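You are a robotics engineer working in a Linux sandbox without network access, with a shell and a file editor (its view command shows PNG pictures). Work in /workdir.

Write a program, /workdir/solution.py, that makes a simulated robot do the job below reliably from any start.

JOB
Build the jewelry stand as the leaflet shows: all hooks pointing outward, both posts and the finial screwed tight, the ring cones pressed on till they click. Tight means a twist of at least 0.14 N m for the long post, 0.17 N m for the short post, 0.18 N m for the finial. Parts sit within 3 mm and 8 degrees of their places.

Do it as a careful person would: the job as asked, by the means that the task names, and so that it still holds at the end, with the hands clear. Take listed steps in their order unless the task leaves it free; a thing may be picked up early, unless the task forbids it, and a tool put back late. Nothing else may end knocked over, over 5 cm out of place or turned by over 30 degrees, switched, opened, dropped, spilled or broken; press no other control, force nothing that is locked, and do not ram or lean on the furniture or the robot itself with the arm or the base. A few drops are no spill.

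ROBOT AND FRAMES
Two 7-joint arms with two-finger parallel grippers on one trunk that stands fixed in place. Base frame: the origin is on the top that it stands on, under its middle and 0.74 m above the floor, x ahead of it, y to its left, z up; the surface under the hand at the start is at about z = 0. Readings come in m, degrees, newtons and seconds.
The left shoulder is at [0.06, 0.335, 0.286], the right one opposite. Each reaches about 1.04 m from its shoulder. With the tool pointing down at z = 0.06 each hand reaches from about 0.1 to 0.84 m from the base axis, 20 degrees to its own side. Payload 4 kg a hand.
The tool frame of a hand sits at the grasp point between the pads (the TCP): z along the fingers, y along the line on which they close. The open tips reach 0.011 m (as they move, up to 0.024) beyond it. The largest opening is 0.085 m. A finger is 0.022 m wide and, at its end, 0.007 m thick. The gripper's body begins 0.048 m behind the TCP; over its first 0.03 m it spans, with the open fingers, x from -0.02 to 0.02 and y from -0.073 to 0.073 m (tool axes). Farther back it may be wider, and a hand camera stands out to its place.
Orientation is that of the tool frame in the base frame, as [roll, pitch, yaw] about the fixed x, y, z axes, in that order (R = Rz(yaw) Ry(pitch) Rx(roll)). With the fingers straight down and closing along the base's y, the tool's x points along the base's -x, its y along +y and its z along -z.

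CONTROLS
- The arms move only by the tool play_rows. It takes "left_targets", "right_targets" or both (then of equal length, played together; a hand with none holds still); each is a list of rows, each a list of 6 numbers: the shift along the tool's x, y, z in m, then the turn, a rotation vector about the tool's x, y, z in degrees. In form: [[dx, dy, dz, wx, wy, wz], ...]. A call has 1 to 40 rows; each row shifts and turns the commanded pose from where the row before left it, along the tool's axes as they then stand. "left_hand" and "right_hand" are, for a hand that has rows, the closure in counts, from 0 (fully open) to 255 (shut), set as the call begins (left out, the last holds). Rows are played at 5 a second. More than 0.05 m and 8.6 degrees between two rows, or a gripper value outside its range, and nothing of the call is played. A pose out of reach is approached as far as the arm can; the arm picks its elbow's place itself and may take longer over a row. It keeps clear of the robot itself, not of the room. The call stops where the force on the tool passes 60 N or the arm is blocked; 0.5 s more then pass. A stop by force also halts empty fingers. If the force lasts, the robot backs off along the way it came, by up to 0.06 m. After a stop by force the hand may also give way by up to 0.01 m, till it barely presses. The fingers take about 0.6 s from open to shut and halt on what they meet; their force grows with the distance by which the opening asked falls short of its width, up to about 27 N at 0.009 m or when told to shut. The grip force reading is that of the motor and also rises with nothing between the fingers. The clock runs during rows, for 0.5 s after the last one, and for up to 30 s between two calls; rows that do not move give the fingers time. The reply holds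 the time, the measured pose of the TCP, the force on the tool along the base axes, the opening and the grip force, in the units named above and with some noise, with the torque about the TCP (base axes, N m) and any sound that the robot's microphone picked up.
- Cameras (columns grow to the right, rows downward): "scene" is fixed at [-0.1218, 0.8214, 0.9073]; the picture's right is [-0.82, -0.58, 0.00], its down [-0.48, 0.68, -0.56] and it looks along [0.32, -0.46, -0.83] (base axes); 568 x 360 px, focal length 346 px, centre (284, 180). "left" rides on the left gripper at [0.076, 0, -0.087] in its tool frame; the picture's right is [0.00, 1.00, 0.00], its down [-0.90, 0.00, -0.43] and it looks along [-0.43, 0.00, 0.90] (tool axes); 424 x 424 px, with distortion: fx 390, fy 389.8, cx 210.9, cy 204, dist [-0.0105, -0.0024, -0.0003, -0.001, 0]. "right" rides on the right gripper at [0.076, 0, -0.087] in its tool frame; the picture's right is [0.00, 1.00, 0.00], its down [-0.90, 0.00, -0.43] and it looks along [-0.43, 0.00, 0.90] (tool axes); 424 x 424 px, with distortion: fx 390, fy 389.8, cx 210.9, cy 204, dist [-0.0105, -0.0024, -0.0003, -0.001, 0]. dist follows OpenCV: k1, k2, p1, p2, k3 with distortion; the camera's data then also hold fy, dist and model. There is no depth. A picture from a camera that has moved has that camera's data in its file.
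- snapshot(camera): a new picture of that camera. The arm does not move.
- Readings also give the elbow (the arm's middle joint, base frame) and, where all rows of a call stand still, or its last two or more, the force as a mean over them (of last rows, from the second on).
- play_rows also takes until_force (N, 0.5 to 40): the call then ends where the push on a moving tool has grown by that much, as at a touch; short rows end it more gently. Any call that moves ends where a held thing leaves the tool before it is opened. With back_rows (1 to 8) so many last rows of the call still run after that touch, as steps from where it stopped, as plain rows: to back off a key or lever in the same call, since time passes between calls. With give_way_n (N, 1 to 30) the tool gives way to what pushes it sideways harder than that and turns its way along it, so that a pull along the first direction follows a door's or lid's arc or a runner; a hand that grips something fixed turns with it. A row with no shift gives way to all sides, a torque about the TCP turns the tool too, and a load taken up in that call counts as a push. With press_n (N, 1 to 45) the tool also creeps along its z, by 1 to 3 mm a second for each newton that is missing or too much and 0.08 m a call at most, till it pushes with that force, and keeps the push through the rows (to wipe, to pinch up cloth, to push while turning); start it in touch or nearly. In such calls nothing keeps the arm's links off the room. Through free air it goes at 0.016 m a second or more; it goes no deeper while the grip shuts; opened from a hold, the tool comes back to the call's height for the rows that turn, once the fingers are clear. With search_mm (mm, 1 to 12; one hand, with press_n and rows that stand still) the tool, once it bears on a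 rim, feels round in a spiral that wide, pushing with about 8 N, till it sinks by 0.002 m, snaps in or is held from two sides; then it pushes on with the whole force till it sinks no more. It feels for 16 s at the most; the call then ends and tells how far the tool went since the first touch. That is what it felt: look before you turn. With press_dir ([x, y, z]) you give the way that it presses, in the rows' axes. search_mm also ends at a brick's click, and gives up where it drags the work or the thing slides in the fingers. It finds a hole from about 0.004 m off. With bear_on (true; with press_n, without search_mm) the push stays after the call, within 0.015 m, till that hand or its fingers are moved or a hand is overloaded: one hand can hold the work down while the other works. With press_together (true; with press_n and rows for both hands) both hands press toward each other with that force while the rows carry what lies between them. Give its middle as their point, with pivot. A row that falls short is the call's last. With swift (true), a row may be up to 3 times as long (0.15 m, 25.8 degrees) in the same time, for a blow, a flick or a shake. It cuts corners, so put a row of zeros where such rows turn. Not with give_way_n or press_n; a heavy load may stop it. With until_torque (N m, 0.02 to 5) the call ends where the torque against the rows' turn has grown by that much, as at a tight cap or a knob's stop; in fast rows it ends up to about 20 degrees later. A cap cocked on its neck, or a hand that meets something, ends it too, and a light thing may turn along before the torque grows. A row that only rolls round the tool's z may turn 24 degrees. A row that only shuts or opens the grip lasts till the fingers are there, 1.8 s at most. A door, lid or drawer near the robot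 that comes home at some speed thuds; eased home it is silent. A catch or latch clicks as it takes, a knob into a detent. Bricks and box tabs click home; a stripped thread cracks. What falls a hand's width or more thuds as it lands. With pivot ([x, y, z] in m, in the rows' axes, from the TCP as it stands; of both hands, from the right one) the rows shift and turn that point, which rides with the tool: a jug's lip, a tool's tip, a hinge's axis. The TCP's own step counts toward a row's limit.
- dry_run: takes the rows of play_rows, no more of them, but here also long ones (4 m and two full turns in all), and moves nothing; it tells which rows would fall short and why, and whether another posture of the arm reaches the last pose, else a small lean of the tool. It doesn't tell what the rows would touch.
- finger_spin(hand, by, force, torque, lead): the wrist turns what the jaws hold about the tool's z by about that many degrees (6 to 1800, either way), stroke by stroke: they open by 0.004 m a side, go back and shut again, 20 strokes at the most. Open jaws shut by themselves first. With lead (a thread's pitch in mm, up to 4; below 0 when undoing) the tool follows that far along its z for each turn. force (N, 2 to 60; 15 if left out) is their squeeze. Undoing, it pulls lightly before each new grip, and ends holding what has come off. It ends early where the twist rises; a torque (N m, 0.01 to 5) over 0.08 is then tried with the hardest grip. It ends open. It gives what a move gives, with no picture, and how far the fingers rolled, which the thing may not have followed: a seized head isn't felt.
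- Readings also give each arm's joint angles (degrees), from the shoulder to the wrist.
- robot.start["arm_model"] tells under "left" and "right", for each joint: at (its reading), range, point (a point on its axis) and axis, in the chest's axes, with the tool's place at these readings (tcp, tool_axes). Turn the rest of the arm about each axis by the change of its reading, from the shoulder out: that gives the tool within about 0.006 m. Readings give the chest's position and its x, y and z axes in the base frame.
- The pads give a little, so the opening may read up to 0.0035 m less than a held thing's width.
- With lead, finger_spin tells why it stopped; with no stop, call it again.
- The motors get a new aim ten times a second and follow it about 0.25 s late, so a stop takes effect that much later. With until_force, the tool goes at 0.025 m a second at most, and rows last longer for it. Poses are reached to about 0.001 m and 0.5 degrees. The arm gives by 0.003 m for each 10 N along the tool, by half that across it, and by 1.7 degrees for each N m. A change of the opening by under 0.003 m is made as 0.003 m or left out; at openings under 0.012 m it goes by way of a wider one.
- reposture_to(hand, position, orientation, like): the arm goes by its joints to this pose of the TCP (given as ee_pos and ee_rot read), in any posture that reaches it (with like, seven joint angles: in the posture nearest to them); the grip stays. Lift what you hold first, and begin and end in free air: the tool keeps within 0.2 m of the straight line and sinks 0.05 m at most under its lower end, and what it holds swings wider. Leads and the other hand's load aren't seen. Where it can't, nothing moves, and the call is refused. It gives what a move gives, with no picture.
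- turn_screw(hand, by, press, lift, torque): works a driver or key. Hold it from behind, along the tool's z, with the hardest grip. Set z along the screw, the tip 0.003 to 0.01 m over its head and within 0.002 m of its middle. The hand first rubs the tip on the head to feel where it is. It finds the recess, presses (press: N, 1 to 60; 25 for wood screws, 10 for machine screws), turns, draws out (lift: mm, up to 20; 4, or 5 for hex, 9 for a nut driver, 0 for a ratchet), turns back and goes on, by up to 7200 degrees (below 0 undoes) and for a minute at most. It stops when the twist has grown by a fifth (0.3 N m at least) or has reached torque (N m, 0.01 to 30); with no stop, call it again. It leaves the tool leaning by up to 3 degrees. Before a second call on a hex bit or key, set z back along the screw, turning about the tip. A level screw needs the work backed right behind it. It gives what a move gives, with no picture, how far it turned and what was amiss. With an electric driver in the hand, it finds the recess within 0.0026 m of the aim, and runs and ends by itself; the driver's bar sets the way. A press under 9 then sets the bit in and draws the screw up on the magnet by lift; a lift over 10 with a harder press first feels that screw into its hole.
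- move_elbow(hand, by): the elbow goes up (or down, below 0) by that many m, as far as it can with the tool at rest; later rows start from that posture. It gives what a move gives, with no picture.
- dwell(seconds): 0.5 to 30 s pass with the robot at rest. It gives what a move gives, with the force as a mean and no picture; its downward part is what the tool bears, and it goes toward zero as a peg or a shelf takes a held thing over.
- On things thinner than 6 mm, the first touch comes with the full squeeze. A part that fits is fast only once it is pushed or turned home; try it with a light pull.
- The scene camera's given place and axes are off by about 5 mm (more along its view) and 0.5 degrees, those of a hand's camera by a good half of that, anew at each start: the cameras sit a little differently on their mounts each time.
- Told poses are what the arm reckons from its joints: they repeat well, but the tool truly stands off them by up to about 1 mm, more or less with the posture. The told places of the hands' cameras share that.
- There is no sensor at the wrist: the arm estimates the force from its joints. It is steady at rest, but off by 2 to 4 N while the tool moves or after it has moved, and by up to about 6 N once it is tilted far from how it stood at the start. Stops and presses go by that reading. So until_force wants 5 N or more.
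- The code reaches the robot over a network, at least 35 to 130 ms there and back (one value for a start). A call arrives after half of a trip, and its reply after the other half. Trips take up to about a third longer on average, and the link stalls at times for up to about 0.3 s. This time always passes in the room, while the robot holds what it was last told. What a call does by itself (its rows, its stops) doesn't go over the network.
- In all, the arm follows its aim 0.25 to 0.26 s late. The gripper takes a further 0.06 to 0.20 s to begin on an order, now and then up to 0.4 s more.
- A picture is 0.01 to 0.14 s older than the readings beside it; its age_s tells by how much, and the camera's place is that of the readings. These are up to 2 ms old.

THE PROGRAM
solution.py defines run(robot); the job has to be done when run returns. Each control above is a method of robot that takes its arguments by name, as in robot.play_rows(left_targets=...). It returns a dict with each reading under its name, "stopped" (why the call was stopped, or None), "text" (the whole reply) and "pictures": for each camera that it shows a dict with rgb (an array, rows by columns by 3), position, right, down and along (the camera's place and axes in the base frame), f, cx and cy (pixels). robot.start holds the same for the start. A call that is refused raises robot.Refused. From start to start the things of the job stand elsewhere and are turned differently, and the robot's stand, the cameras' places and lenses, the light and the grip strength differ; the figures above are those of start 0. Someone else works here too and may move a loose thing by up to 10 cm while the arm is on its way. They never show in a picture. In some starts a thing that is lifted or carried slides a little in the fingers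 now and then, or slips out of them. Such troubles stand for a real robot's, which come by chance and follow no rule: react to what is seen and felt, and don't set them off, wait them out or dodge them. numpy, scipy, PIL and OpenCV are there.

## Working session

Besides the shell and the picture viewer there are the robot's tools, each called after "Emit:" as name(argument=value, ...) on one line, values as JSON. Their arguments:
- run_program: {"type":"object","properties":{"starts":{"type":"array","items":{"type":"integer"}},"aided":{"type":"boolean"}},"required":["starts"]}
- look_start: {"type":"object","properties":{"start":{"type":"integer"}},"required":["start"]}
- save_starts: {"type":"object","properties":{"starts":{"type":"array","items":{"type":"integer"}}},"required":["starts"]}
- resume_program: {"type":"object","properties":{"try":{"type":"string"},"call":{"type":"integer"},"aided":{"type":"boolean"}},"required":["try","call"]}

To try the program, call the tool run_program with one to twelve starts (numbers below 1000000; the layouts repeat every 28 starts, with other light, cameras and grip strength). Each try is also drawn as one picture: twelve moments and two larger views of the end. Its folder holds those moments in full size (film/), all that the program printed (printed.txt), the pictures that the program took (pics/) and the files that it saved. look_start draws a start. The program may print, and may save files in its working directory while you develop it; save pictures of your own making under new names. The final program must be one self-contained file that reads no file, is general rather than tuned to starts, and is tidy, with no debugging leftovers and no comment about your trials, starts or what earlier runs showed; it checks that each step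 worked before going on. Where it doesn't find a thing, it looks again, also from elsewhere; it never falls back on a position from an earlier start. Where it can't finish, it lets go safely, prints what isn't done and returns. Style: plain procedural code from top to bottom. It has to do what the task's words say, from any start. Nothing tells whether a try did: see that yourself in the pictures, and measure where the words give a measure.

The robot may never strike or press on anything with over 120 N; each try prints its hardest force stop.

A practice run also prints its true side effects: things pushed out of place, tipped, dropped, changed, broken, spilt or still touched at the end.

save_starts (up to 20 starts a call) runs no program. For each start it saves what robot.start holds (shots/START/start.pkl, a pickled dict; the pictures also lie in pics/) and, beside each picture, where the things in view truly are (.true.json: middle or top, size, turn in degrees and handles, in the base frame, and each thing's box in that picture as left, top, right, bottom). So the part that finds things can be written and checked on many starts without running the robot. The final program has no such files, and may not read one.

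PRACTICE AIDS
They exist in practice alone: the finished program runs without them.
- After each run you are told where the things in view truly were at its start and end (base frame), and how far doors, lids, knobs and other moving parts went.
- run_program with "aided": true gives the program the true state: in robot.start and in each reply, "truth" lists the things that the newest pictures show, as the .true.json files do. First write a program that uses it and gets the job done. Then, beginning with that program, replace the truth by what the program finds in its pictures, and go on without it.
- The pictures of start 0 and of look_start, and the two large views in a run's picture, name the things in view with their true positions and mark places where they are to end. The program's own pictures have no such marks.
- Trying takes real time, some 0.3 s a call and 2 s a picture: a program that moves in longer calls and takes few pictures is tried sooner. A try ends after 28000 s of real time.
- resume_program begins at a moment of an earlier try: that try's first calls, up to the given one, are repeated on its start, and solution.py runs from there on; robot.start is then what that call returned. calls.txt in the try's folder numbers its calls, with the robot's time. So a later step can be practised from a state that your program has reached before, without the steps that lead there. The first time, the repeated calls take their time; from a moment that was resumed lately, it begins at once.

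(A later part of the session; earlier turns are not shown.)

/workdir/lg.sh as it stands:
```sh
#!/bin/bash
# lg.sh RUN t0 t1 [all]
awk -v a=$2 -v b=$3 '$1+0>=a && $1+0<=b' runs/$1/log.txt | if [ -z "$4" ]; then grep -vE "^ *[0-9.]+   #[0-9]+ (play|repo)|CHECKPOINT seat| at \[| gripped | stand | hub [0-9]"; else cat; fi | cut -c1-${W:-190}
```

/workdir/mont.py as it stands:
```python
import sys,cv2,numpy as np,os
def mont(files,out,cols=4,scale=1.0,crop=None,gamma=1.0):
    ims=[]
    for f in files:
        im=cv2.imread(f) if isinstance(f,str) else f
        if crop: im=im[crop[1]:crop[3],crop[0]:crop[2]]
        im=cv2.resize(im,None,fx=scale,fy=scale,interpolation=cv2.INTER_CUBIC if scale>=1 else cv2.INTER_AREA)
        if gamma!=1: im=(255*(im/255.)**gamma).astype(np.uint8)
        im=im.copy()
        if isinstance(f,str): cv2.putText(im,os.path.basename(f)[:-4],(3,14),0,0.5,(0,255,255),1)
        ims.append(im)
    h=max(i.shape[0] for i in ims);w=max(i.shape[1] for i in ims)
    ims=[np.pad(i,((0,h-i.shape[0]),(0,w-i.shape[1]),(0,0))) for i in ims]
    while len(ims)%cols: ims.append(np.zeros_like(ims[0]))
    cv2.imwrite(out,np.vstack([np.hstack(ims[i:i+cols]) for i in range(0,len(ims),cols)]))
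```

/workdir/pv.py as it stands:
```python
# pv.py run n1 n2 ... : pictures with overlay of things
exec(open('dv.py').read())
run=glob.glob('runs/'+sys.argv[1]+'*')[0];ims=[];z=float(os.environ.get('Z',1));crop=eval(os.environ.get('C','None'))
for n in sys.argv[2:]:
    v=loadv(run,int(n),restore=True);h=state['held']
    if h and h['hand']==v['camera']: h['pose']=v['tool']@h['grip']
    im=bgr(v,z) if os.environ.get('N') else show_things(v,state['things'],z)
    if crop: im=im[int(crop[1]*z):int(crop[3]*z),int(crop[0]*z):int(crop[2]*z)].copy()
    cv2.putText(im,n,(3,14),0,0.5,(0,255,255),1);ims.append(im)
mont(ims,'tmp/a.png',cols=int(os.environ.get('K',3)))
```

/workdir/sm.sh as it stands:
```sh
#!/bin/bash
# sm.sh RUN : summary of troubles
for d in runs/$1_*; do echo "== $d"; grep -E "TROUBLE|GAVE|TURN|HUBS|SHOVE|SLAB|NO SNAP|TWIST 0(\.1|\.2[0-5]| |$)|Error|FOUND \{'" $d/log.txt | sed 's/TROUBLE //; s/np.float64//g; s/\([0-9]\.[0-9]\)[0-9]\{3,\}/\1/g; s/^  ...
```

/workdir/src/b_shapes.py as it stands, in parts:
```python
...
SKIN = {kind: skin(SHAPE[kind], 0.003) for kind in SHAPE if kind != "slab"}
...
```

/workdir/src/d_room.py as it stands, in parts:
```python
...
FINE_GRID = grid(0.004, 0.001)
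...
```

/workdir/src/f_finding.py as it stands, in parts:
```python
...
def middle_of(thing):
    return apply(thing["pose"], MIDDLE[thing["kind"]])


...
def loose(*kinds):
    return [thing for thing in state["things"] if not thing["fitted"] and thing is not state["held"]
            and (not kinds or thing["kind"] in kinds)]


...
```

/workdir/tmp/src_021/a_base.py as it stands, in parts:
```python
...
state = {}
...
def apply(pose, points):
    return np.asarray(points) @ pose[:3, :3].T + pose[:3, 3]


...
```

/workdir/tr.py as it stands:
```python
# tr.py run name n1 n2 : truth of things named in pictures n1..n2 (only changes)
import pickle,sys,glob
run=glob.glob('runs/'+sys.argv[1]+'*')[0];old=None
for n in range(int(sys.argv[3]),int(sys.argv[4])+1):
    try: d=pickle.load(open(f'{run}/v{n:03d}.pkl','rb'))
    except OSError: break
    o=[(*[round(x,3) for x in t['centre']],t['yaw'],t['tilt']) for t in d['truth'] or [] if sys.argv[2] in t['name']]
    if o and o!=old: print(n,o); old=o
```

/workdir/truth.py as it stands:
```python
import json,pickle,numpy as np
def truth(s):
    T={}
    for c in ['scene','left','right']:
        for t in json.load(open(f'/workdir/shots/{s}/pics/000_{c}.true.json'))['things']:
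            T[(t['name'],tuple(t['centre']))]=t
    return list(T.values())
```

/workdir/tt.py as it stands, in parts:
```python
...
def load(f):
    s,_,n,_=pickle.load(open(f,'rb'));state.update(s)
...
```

View /workdir/tmp/a1.png

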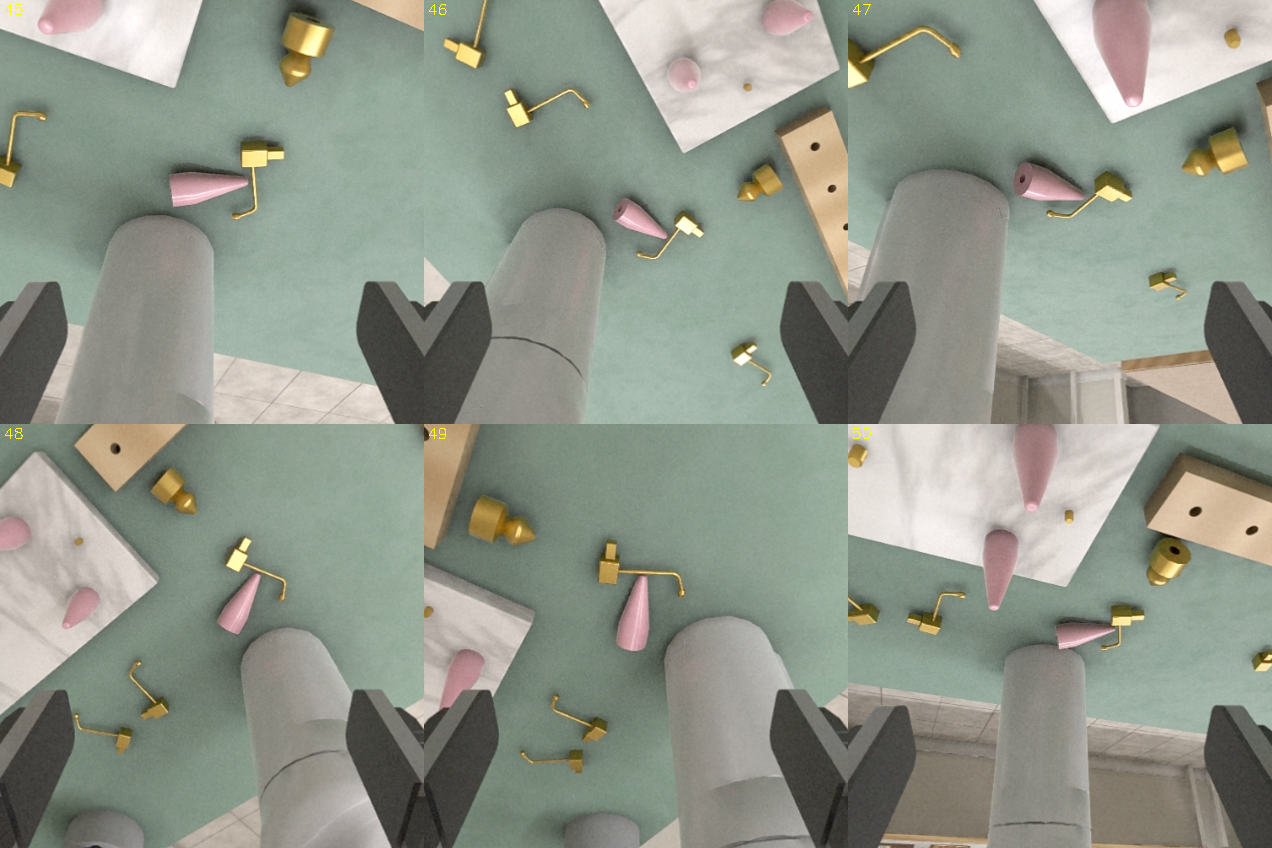

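```bash
cd /workdir && ./lg.sh 025_start8 318 400 | cut -c1-200;  ./lg.sh 025_start4 1535 1600 | cut -c1-200; ./lg.sh 025_start10 955 1100 | grep -v picture| cut -c1-200; W=3000 ./sm.sh 025 | grep -A1 start10 | tail -1 | cut -c1250-3000
```

```text
  325.8 pressed [ 0.0003 -0.0009  0.0006]
  328.3   #165 picture 37 left
  328.3 sits cone 0.9643 1.0 stuck 0.9464 [ 0.0001 -0.0008  0.0022] 1.2012
  328.3 CHECKPOINT cone 165
  337.5   #170 picture 38 right
  337.5 TROUBLE there was no way to fit a cone
  337.5 CHECKPOINT cone 170
  337.5 SHOVE cone [ 0.      0.3879  0.     -0.6684 -1.      0.026 ] [ 0.4438 -0.6216  0.026 ]
  359.2 TROUBLE there was no way to fit a cone
  359.2 CHECKPOINT cone 175
  362.7   #178 picture 39 right
  362.7 CHECKPOINT cone 178
  368.4   #180 picture 40 right
  368.4 TROUBLE there was no way to fit a cone
  368.4 CHECKPOINT cone 180
  368.4 SHOVE cone [ 0.      0.3789  0.     -0.6054 -1.      0.026 ] [ 0.4548 -0.6054  0.026 ]
  386.1 TROUBLE there was no way to fit a cone
  386.1 CHECKPOINT cone 185
  390.4   #188 picture 41 right
  390.4 CHECKPOINT cone 188
  396.1   #190 picture 42 right
  396.1 TROUBLE there was no way to fit a cone
  396.1 CHECKPOINT cone 190
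  396.1 SHOVE cone [ 0.      0.411   0.     -0.6616 -1.      0.026 ] [ 0.4686 -0.6132  0.026 ]
 1536.5   #600 picture 106 left
 1536.5 grip short hook 0.7114 [-0.0003 -0.0002  0.0003] 1.2237
 1548.2   #607 picture 107 left
 1548.2 sits short hook 0.6893 0.7714 stuck 0.7159 [ 0.0001 -0.      0.    ] 1.199
 1548.2 CHECKPOINT short hook 607
 1552.4   #609 picture 108 left
 1552.4 TROUBLE there was no way to fit a short hook
 1552.4 CHECKPOINT short hook 609
 1552.4 SHOVE short hook [-0.3536  0.1793 -0.6124  0.3869 -0.7071  0.0238] [0.1463 0.3298 0.0238]
 1575.6 TROUBLE there was no way to fit a short hook
 1575.6 CHECKPOINT short hook 614
 1585.5   #620 picture 109 left
 1585.5 CHECKPOINT short hook 620
 1591.3   #623 picture 110 left
 1591.3 TROUBLE there was no way to fit a short hook
 1591.3 CHECKPOINT short hook 623
  964.3 sits long hook 0.8364 0.3855 stuck 0.6215 [-0.0004  0.      0.0016] 2.0828
  964.3 CHECKPOINT long hook 426
  970.4 TROUBLE there was no way to fit a long hook
  970.4 CHECKPOINT long hook 429
  970.4 PLAN long hook [('r', [12], 0, 212, [0.31, -0.31]), ('r', [12], 0, 13, [0.38, -0.33]), ('l', [2], 0, 23, [0.38, -0.33]), ('l', [2], 0, 113, [0.24, 0.04])]
  983.9 spot long hook 0.6875 1.0 [ 0.3069 -0.3086  0.007 ]
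  983.9 TROUBLE there is no room to grip the long hook
  983.9 CHECKPOINT long hook 433
 1050.4 TROUBLE a long hook was missing
 1050.4 CHECKPOINT long hook 462
 1050.4 CHECKPOINT long hook 462
 1050.4 PLAN long hook [('r', [10], 0, 140, [0.31, -0.31]), ('r', [10], 0, 15, [0.38, -0.33]), ('l', [2], 0, 23, [0.38, -0.33]), ('l', [2], 0, 113, [0.24, 0.04])]
 1066.2 spot long hook 0.7759 1.0 [ 0.3069 -0.3085  0.0071]
 1066.2 TROUBLE there is no room to grip the long hook
 1066.2 CHECKPOINT long hook 464
 1071.5 TROUBLE there was no way to fit a long hook
 1071.5 CHECKPOINT long hook 466
 1076.7 CHECKPOINT long hook 468
 1076.7 PLAN long hook [('r', [12], 0, 85, [0.31, -0.31]), ('r', [12], 0, 11, [0.38, -0.39]), ('l', [2], 0, 30, [0.38, -0.39]), ('l', [2], 0, 113, [0.24, 0.04])]
 1082.0 spot long hook 0.6578 1.0 [ 0.3068 -0.3087  0.0071]
 1082.0 TROUBLE there is no room to grip the long hook
 1082.0 CHECKPOINT long hook 470
 1082.0 PLAN long hook [('r', [13], 0, 216, [0.29, -0.24]), ('r', [13], 0, 27, [0.48, -0.39]), ('r', [2], 0, 96, [0.48, -0.39]), ('r', [2], 0, 115, [0.24, 0.04])]
 1085.3 spot long hook 0.2217 1.0 [ 0.2895 -0.2386  0.0313]
 1091.7 EXAMINED long hook 0.4662 [ 0.3768  0.295  -0.5998 -0.1874  0.7058  0.0197]
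 1091.7 TROUBLE the long hook does not look as expected
 1091.7 CHECKPOINT long hook 476
 1091.7 CHECKPOINT long hook 476
 1095.5 TROUBLE there was no way to fit a long hook
 1095.5 CHECKPOINT long hook 478
was missing | 2168 there was no way to fit a short hook | 2232 a short hook was missing | 2246 there was no way to fit a short hook | 2338 TURN 3.3 | 2360 there was no way to fit a finial | 2428 a finial was missing | 2436 there was no way to fit a finial | 2516 a finial was missing | 2532 there was no way to fit a finial | 2605 a finial was missing | 2628 there was no way to fit a finial | 2705 a finial was missing | 2714 there was no way to fit a finial | 2795 a finial was missing | 2810 there was no way to fit a finial | 2884 a finial was missing | 2898 there was no way to fit a finial | 2984 a finial was missing | 2996 there was no way to fit a finial | 3083 a finial was missing | 3083 GAVE UP no way was found to fit finial | 
```

```bash
cd /workdir && K=3 python pv.py 025_start8 38 39 40 && cp tmp/a.png tmp/a1.png; K=3 python pv.py 025_start4 108 109 110 && cp tmp/a.png tmp/a2.png; ./lg.sh 025_start10 964 990 | grep picture;  ./lg.sh 025_start10 2350 2440 | grep picture | tail -3;  ./lg.sh 025_start10 2350 2365 | grep picture
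```

```text
  964.3   #426 picture 72 left
  970.4   #429 picture 73 left
  983.9   #433 picture 74 right
 2424.1   #992 picture 261 right
 2428.2   #994 picture 262 right
 2436.2   #996 picture 263 right
 2352.3   #964 picture 248 left
 2356.5   #966 picture 249 left
 2360.5   #968 picture 250 left
```

```bash
cd /workdir && K=3 python pv.py 025_start10 73 74 250 && cp tmp/a.png tmp/a3.png; python -c "
import cv2,numpy as np
cv2.imwrite('tmp/a.png',np.vstack([cv2.imread(f'tmp/a{i}.png') for i in (1,2,3)]))"
```

```text
(no output)
```

View /workdir/tmp/a.png

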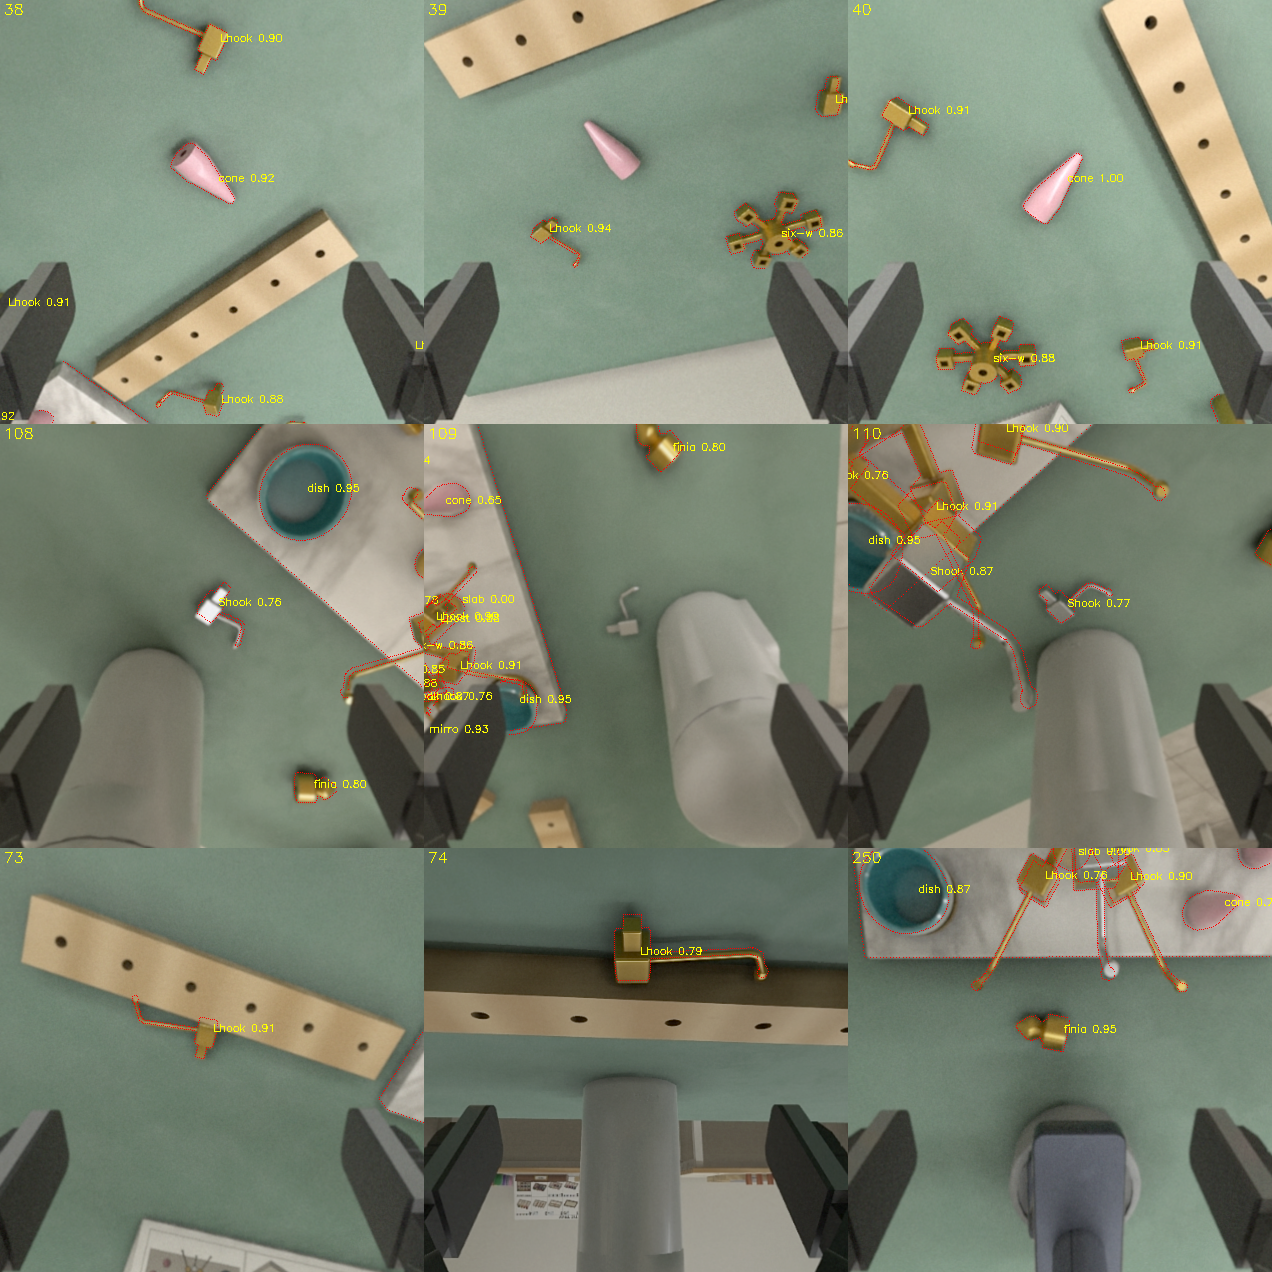

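```bash
cd /workdir && N=1 Z=3 C="(100,80,300,260)" python pv.py 025_start10 73 && cp tmp/a.png tmp/a1.png;  N=1 Z=3 C="(160,30,360,210)" python pv.py 025_start10 74 && cp tmp/a.png tmp/a2.png; ./lg.sh 025_start10 1050 1100 | grep picture; python -c "
import cv2,numpy as np
cv2.imwrite('tmp/a.png',np.hstack([cv2.imread(f'tmp/a{i}.png')[:540,:600] for i in (1,2)]))"; cat dv.py | head -40
```

```text
 1050.4   #462 picture 87 right
 1066.2   #464 picture 88 right
 1071.5   #466 picture 89 right
 1076.7   #468 picture 90 right
 1082.0   #470 picture 91 right
 1085.3   #472 picture 92 right
 1089.0   #474 picture 93 right
 1091.7   #476 picture 94 right
 1095.5   #478 picture 95 right
import pickle,glob,time,sys,json,os
for f in sorted(glob.glob('/workdir/src/[a-z]_*.py')): exec(compile(open(f).read(),f,'exec'))
from mont import mont
from truth import truth
np.set_printoptions(precision=4,suppress=True,linewidth=170)
def rpose(g,h): return make_pose(g[h+'_ee_pos'],Rotation.from_euler('xyz',g[h+'_ee_rot'],degrees=True).as_matrix())
def fresh():
    state.clear();state.update({'slab':None,'held':None,'table tint':{},'mount':{},'mount error':{}})
def told(p): return make_pose(p['position'],Rotation.from_matrix(np.array([p['right'],p['down'],p['along']]).T).as_matrix())
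def old(path):
    r=pickle.load(open(path,'rb'));h=list(r['pictures'])[0];p=r['pictures'][h];g=r['reading']
    state['mount'].setdefault(h,inverse(rpose(g,h))@told(p))
    v=make_view(h,p,g[h+'_gripper_width']);v['truth']=r.get('truth');return v
def bgr(v,z=1,g=.7): return cv2.resize((255*(v['rgb'][...,::-1]/255)**g).astype(np.uint8),None,fx=z,fy=z,interpolation=cv2.INTER_CUBIC)
def draw(im,v,solids,z=1,col=(0,0,255),free=None):
    for p in ((contour(v,solids,v['free'] if free is None else free)[1]+.5)*z-.5).round().astype(int): cv2.circle(im,tuple(map(int,p)),0,col,1)
def classes(v):
    im=np.zeros(v['rgb'].shape,np.float32)
    for k,c in dict(table=(0,70,0),brass=(0,200,255),wood=(30,70,150),pink=(255,0,255),teal=(255,200,0),metal=(120,0,0),pale=(120,120,120)).items(): im+=v[k][...,None]*c
    return (im*(0.4+0.6*v['free'][...,None])).clip(0,255).astype(np.uint8)
fresh()
NAMES={'marble slab':'slab','earring dish':'dish','two-sided mirror':'mirror','ring cone':'cone'}
def loadv(run,n,cal=None,restore=False):
    d=pickle.load(open(f'{run}/v{n:03d}.pkl','rb'))
    if restore: state.update(d['state']);state['slab']=next((t for t in state['things'] if t['kind']=='slab'),None)
    v=make_view(d['hand'],d['picture'],d['width']);v['truth']=d['truth'];v['n']=n;return v
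def alltruth(run):
    T={}
    for f in sorted(glob.glob(run+'/v*.pkl')):
        for t in (pickle.load(open(f,'rb'))['truth'] or {'things':[]}): T[(t['name'],tuple(t['centre']))]=t
    return list(T.values())
def show_things(v,things,z=1):
    im=bgr(v,z)
    for t in things:
        draw(im,v,placed(SHAPE[t['kind']],t['pose']),z)
        p=(project(v,middle_of(t)[None])[0]*z).astype(int)
        if abs(p).max()<5000: cv2.putText(im,t['kind'].replace('long ','L').replace('short ','S')[:5]+' %.2f'%t.get('match',0),(int(p[0])+8,int(p[1])),0,0.35,(0,255,255),1)
    cv2.putText(im,str(v.get('n')),(3,14),0,0.5,(0,255,255),1)
    return im
```

View /workdir/tmp/a.png

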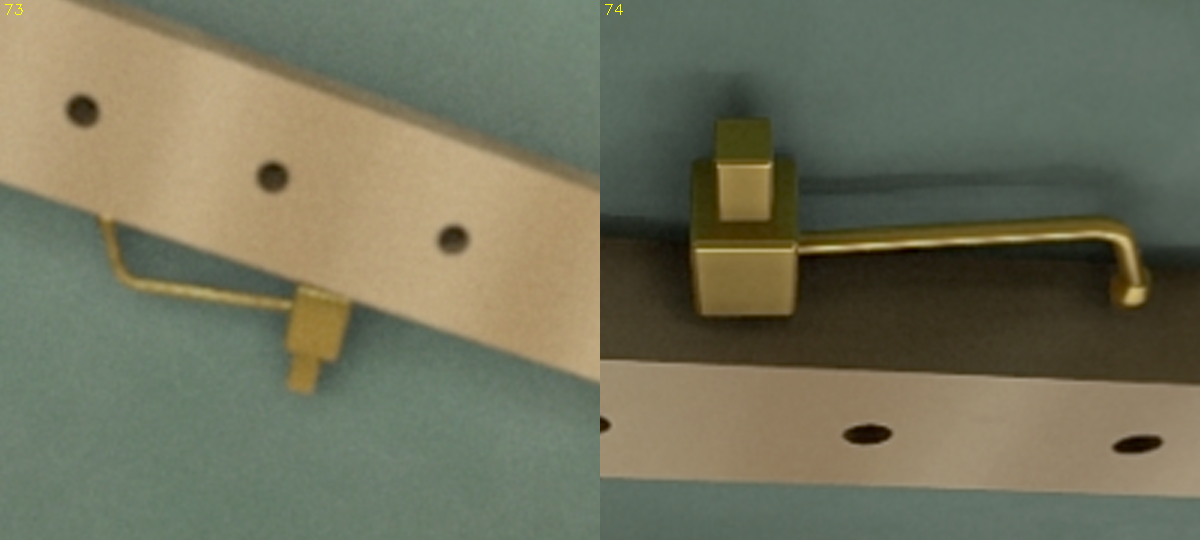

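```bash
cd /workdir && ./lg.sh 025_start2 1355 1432 all | cut -c1-170; python tr.py 025_start2 "six-way hub" 120 170 | tail -22
```

```text
 1355.4   #563 play_r r {'uforce': 8} [0.2522, -0.1228, 0.1443] F [0.1, 0.4, 2.3] w 0.0141  
 1358.6   #564 play_r r {'uforce': 7} [0.2528, -0.122, 0.1295] F [-0.5, -1.2, 3.4] w 0.0141  ['stopped in row 12 (right hand): FORCE; ']
 1358.6 at [0.0005 0.0006 0.0005]
 1358.6 at [0.0005 0.0006 0.0005]
 1359.7   #565 play_r r {'hand': 183} [0.2527, -0.1221, 0.1294] F [-0.6, -1.4, 2.1] w 0.0239  
 1361.5   #566 play_r r  [0.2526, -0.1227, 0.1895] F [1.8, -0.3, -0.9] w 0.0239  
 1362.9   #567 play_r r {'hand': 0} [0.2523, -0.1227, 0.1893] F [2.0, 0.1, 1.7] w 0.0851  
 1362.9   #568 picture 95 right
 1362.9 hub 0.757 0.9274 [0.     0.0003 0.0001] -0.0054
 1362.9 stand 0.7435 0.7185 [-0.0001  0.0001  0.0003] -0.0517
 1362.9 hub 0.7576 0.9274 [ 0.0001 -0.      0.0001] 0.0444
 1362.9 sits long hook 0.8926 0.5967 stuck 0.9328 [-0.0003  0.0004  0.0017] 2.2922
 1362.9 CHECKPOINT short post 568
 1365.8   #569 repost r  [0.2626, -0.1154, 0.298] F [2.5, 0.2, -1.0] w 0.0851 3.0 
 1365.8   #570 picture 96 right
 1365.8 hub 0.7832 1.0 [-0.0004  0.0006 -0.    ] 0.5296
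 1365.8 stand 0.7437 0.8915 [-0.0003  0.0007  0.0002] -0.2822
 1365.8 hub 0.7731 1.0 [ 0.0003 -0.0005  0.0001] 0.1256
 1365.8 sits long hook 0.8926 0.8361 stuck 0.8906 [0.0004 0.001  0.0017] 5.9227
 1365.8 sits long hook 0.8298 0.6944 stuck 0.8125 [ 0.0003 -0.      0.0028] 3.5833
 1365.8 sits long hook 0.9158 0.8302 stuck 0.8854 [-0.0003  0.0002  0.0021] 3.1489
 1365.8 sits long hook 0.8526 0.685 stuck 0.9368 [-0.0006  0.001   0.0042] 5.3364
 1365.8 sits long hook 0.7447 0.7167 stuck 0.7778 [-0.0001  0.0005  0.0051] 4.8159
 1365.8 sits long hook 0.8929 0.8455 stuck 0.7886 [-0.0001  0.0005  0.0049] 2.3943
 1365.8 ALIGN 10.1022
 1365.8 TURN 10.1022
 1372.6   #571 repost r  [0.2836, -0.1476, 0.1851] F [-0.2, -1.2, 1.3] w 0.0851 3.0 
 1372.6   #572 picture 97 right
 1372.6 hub 0.8067 0.8105 [0.0005 0.0001 0.0001] -0.1925
 1372.6 stand 0.8086 0.5662 [0.0001 0.     0.0003] 0.0099
 1372.6 hub 0.8075 0.8105 [-0.     -0.      0.0001] -0.0143
 1375.0   #573 play_r r {'hand': 156} [0.2839, -0.1476, 0.1549] F [1.8, -1.0, 2.0] w 0.0334  
 1377.2   #574 play_r r {'uforce': 10} [0.2839, -0.1477, 0.1254] F [2.0, 0.4, 1.6] w 0.0334  
 1378.2   #575 play_r r {'hand': 255} [0.2838, -0.148, 0.1253] F [0.1, 0.7, 1.4] w 0.0251  
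 1378.2 gripped 0.0251 0.026 [-0.0003  0.0005 -0.0001]
 1378.2   #576 picture 98 right
 1378.2 hub 0.8022 0.4064 [-0.     -0.0001  0.0006] -0.1402
 1380.1   #577 play_r r  [0.2841, -0.1477, 0.1254] F [1.3, -0.6, 1.0] w 0.0239  
 1381.1   #578 play_r r {'hand': 159} [0.2841, -0.1477, 0.1254] F [1.3, -0.5, 1.0] w 0.0315  
 1383.0   #579 play_r r  [0.284, -0.1478, 0.1861] F [0.8, -0.5, -1.6] w 0.0315  
 1384.4   #580 play_r r {'hand': 0} [0.2841, -0.1478, 0.1858] F [0.7, -0.4, -1.5] w 0.0851  
 1384.4   #581 picture 99 right
 1384.4 hub 0.7928 0.844 [-0.0002  0.0007  0.0002] -7.5979
 1384.4 stand 0.7418 0.5058 [-0.0002 -0.      0.0002] 0.0061
 1384.4 hub 0.798 0.8439 [0.0001 0.     0.0002] -0.0077
 1384.4 CHECKPOINT short post 581
 1387.3   #582 repost r  [0.3211, -0.1315, 0.2987] F [-0.6, 0.5, -0.3] w 0.0851 3.0 
 1387.3   #583 picture 100 right
 1387.3 hub 0.8468 1.0 [-0.0006  0.0004  0.0001] 0.1329
 1387.3 stand 0.8211 0.8498 [-0.0004  0.     -0.0002] 0.0103
 1387.3 hub 0.8437 1.0 [ 0.0003 -0.      0.    ] -0.005
 1387.3 sits long hook 0.8864 0.6612 stuck 0.8916 [0.0007 0.0001 0.0028] 4.2483
 1387.3 sits long hook 0.5068 0.4615 stuck 0.8205 [ 0.0007 -0.0005  0.0022] 4.7921
 1387.3 sits long hook 0.8947 0.6797 stuck 0.9216 [0.0005 0.0008 0.0015] 4.199
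 1387.3 sits long hook 0.9322 0.4016 stuck 0.9508 [0.0003 0.     0.0023] 2.9091
 1387.3 sits long hook 0.8818 0.7931 stuck 0.8696 [0.0001 0.     0.0026] 1.5311
 1387.3 sits long hook 0.8864 0.7788 stuck 0.875 [ 0.0005 -0.      0.0016] 0.7472
 1387.3 ALIGN 7.9272
 1387.3 TURN 7.9272
 1390.7   #584 repost r  [0.2835, -0.147, 0.1851] F [1.8, 1.1, 1.5] w 0.0851 5.0 
 1390.7   #585 picture 101 right
 1390.7 hub 0.7972 0.8098 [ 0.0007 -0.0004  0.0002] -0.2153
 1390.7 stand 0.7563 0.5601 [0.0002 0.0001 0.0005] -0.0335
 1390.7 hub 0.8061 0.81 [-0.0002 -0.0001  0.0002] 0.0229
 1393.2   #586 play_r r {'hand': 156} [0.2838, -0.1464, 0.1551] F [1.8, 0.4, 2.6] w 0.0327  
 1395.4   #587 play_r r {'uforce': 10} [0.2834, -0.1461, 0.1254] F [-0.7, 0.8, -0.5] w 0.0327  
 1396.4   #588 play_r r {'hand': 255} [0.2842, -0.1472, 0.1255] F [2.0, -1.8, 2.4] w 0.0251  
 1396.4 gripped 0.0251 0.026 [ 0.0002  0.0005 -0.0003]
 1396.4   #589 picture 102 right
 1396.4 hub 0.8093 0.4083 [ 0.0001 -0.0004  0.0005] 0.0095
 1398.1   #590 play_r r  [0.2834, -0.1479, 0.1255] F [0.1, -3.5, 2.6] w 0.0239  
 1399.5   #591 play_r r {'hand': 159} [0.2834, -0.1479, 0.1255] F [0.3, 0.0, 1.8] w 0.0315  
 1401.3   #592 play_r r  [0.2835, -0.1461, 0.186] F [1.1, -0.6, 0.8] w 0.0315  
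 1402.6   #593 play_r r {'hand': 0} [0.2835, -0.146, 0.1857] F [1.0, -0.6, 0.9] w 0.0847  
 1402.6   #594 picture 103 right
 1402.6 hub 0.7869 0.8394 [-0.0001  0.0004  0.0002] -8.0753
 1402.6 stand 0.7141 0.5019 [-0.0001  0.      0.0002] 0.0204
 1402.6 hub 0.7817 0.8395 [0.0001 0.     0.0002] -0.0359
 1402.6 CHECKPOINT short post 594
 1408.4   #595 repost r  [0.306, -0.1801, 0.2981] F [1.3, 0.3, -1.8] w 0.0851 3.0 
 1408.4   #596 picture 104 right
 1408.4 hub 0.7958 1.0 [0.0001 0.0009 0.0001] -0.1259
 1408.4 stand 0.8137 0.883 [ 0.0003  0.0003 -0.0001] -0.01
 1408.4 hub 0.7932 1.0 [-0.0002 -0.0001  0.    ] 0.1631
 1408.4 sits long hook 0.8214 0.8595 stuck 0.8482 [ 0.0006 -0.0002  0.002 ] 3.2477
 1408.4 sits long hook 0.8649 0.5038 stuck 0.9571 [ 0.0011 -0.0014  0.0095] 7.3734
 1408.4 sits long hook 0.6915 0.735 stuck 0.7117 [-0.0012  0.0007  0.011 ] 14.2939
 1408.4 sits long hook 0.7193 0.3585 stuck 0.8421 [-0.0001 -0.0003  0.0021] 3.1947
 1408.4 sits long hook 0.913 0.8095 stuck 0.8817 [ 0.0001 -0.0005  0.0018] 0.9927
 1408.4 sits long hook 0.9159 0.8319 stuck 0.9352 [ 0.0009 -0.0008  0.0029] 1.3025
 1408.4 ALIGN 8.184
 1408.4 TURN 8.184
 1414.4   #597 repost r  [0.2849, -0.1457, 0.1851] F [0.2, -0.8, 1.3] w 0.0847 5.0 
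 1414.4   #598 picture 105 right
 1414.4 hub 0.7838 0.8134 [ 0.     -0.0008  0.0002] -0.1269
 1414.4 stand 0.7721 0.5752 [ 0.     -0.      0.0003] 0.038
 1414.4 hub 0.7834 0.8131 [-0.      0.      0.0002] -0.033
 1416.8   #599 play_r r {'hand': 156} [0.2828, -0.1471, 0.1549] F [1.4, 0.2, 2.4] w 0.0334  
 1419.0   #600 play_r r {'uforce': 10} [0.2849, -0.1461, 0.1258] F [0.1, 0.2, 0.5] w 0.0334  
 1420.0   #601 play_r r {'hand': 255} [0.285, -0.1469, 0.1257] F [0.6, -1.9, 1.7] w 0.0251  
 1420.0 gripped 0.0251 0.026 [ 0.0008  0.0008 -0.0005]
 1420.0   #602 picture 106 right
 1420.0 hub 0.7712 0.4081 [ 0.0003 -0.0005  0.0005] 0.194
 1421.7   #603 play_r r  [0.2846, -0.1471, 0.1257] F [2.0, -2.2, 2.3] w 0.0239  
 1423.2   #604 play_r r {'hand': 159} [0.2845, -0.1461, 0.1257] F [0.0, -0.4, 2.5] w 0.0315  
 1425.0   #605 play_r r  [0.285, -0.1456, 0.186] F [0.5, -0.4, 0.3] w 0.0315  
 1426.3   #606 play_r r {'hand': 0} [0.2852, -0.1457, 0.186] F [0.3, -0.5, 0.2] w 0.0851  
 1426.3   #607 picture 107 right
 1426.3 hub 0.7528 0.8416 [-0.0003  0.0002  0.0003] -8.453
 1426.3 stand 0.6907 0.5201 [-0.      0.0001  0.0005] -0.0026
 1426.3 hub 0.7431 0.8421 [-0.      0.      0.0003] -0.0885
 1426.3 CHECKPOINT short post 607
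 1430.0   #608 repost r  [0.3853, -0.2288, 0.2527] F [-0.2, 0.6, 0.8] w 0.0851 0.0 
 1430.0   #609 picture 108 right
 1430.0 hub 0.7072 1.0 [0.0007 0.0014 0.0001] -0.0335
 1430.0 stand 0.7427 0.8975 [0.0005 0.0005 0.0001] -0.0141
 1430.0 hub 0.732 1.0 [-0.0003 -0.0002  0.0001] 0.4046
 1430.0 sits long hook 0.7455 0.2345 stuck 0.9167 [0.0005 0.0002 0.0012] 4.9399
 1430.0 sits long hook 0.6829 0.6918 stuck 0.8129 [ 0.     -0.0015  0.0057] 13.0381
 1430.0 sits long hook 0.6 0.2844 stuck 0.641 [ 0.0002 -0.0007 -0.0001] 1.8848
 1430.0 sits long hook 0.8544 0.7281 stuck 0.8835 [ 0.0001 -0.0002  0.0015] 3.8142
 1430.0 sits long hook 0.8714 0.7412 stuck 0.7945 [ 0.0001 -0.0002  0.0017] 1.3343
 1430.0 sits long hook 0.9464 0.8 stuck 0.8034 [-0.     -0.0004  0.0012] 1.438
 1430.0 ALIGN 8.4197
 1430.0 TURN 8.4197
120 [(0.284, -0.147, 0.101, -37.0, 0)]
123 [(0.284, -0.147, 0.101, -36.0, 0)]
127 [(0.284, -0.147, 0.101, -37.0, 0)]
131 [(0.284, -0.147, 0.101, -36.0, 0)]
135 [(0.284, -0.147, 0.101, -37.0, 0)]
```

```bash
cd /workdir && cat > t41.py <<'E'
exec(open('tt.py').read())
ims=[]
for c in (426,429,433,462,466,470):
    load(f'runs/025_start10/c{c:04d}.pkl')
    t=min(loose('long hook'),key=lambda t:np.linalg.norm(middle_of(t)[:2]-[.307,-.32]))
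    im=np.zeros((400,400,3),np.uint8)
    P=lambda p:(int(200-(p[1]+.33)*2500),int(200-(p[0]-.3)*2500))
    for p in FINE_GRID[state['clutter']]: cv2.circle(im,P(p),5,(60,120,200),-1)
    for p in apply(t['pose'],SKIN['long hook']): cv2.circle(im,P(p),1,(0,255,255),-1)
    cv2.putText(im,str(c),(3,14),0,.5,(255,255,255));ims.append(im)
mont(ims,'tmp/a.png',cols=3)
E
python t41.py; ls shots | wc -l; python - <<'E'
import pickle
s=pickle.load(open('/workdir/shots/0/start.pkl','rb'))
print([j['range'] for j in s['arm_model']['left']['joints']] if 'joints' in s['arm_model']['left'] else s['arm_model']['left'])
E
cat truth.py | head -20
```

```text
28
{'at': [2.97, 10.37, 32.19, 96.73, -5.76, 74.47, -149.66], 'range': [[-175.0, 175.0], [-126.0, 126.0], [-175.0, 175.0], [2.0, 145.0], [-175.0, 175.0], [-117.0, 117.0], [-175.0, 175.0]], 'point': [[0.06, 0.33, -0.1283], [0.0603, 0.3354, 0.0], [0.0984, 0.3398, 0.207], [0.1393, 0.3322, 0.4133], [0.3158, 0.4281, 0.3571], [0.404, 0.4795, 0.3289], [0.4043, 0.4793, 0.1614]], 'axis': [[0.0, 0.0, -1.0], [0.0518, 0.9987, 0.0], [0.1798, -0.0093, 0.9837], [-0.4795, 0.8723, 0.0959], [0.8319, 0.4867, -0.2666], [-0.5051, 0.863, -0.0008], [0.0014, -0.0001, -1.0]], 'slides': [False, False, False, False, False, False, False], 'tcp': [0.4045, 0.4793, 0.0194], 'tool_axes': [[-1.0, 0.0, -0.0014], [0.0, 1.0, -0.0001], [0.0014, -0.0001, -1.0]]}
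import json,pickle,numpy as np
def truth(s):
    T={}
    for c in ['scene','left','right']:
        for t in json.load(open(f'/workdir/shots/{s}/pics/000_{c}.true.json'))['things']:
            T[(t['name'],tuple(t['centre']))]=t
    return list(T.values())Traceback (most recent call last):
  File "/workdir/t41.py", line 5, in <module>
    t=min(loose('long hook'),key=lambda t:np.linalg.norm(middle_of(t)[:2]-[.307,-.32]))
ValueError: min() iterable argument is empty
```

View /workdir/tmp/a.png

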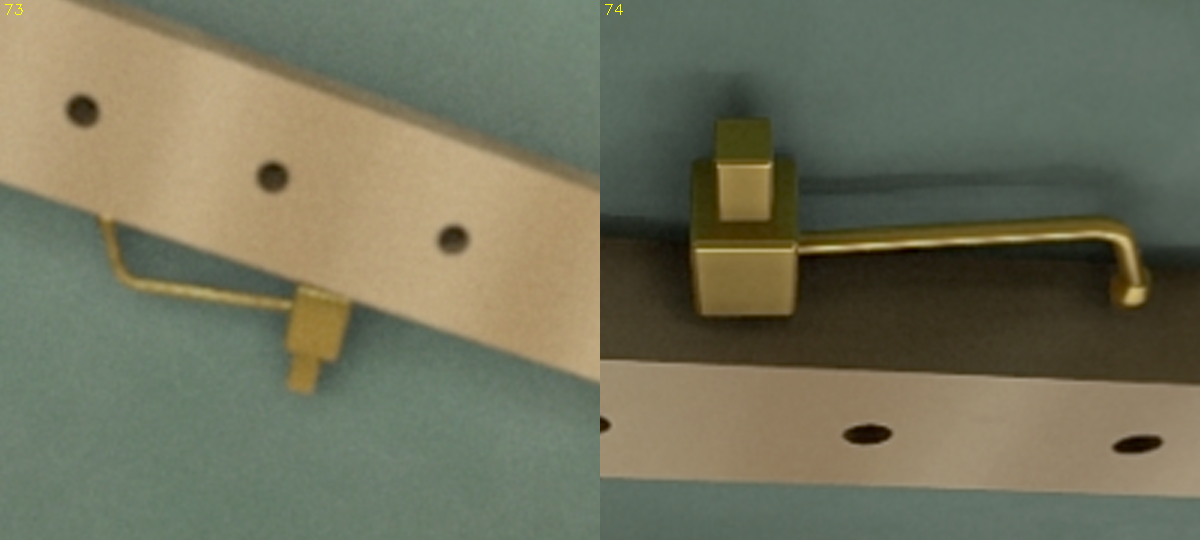

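```bash
cd /workdir && sed -i "s/t=min(loose('long hook'),key=\(.*\))$/t=min(loose('long hook'),key=\1,default=None) or t/" t41.py && python t41.py
```

```text
(no output)
```

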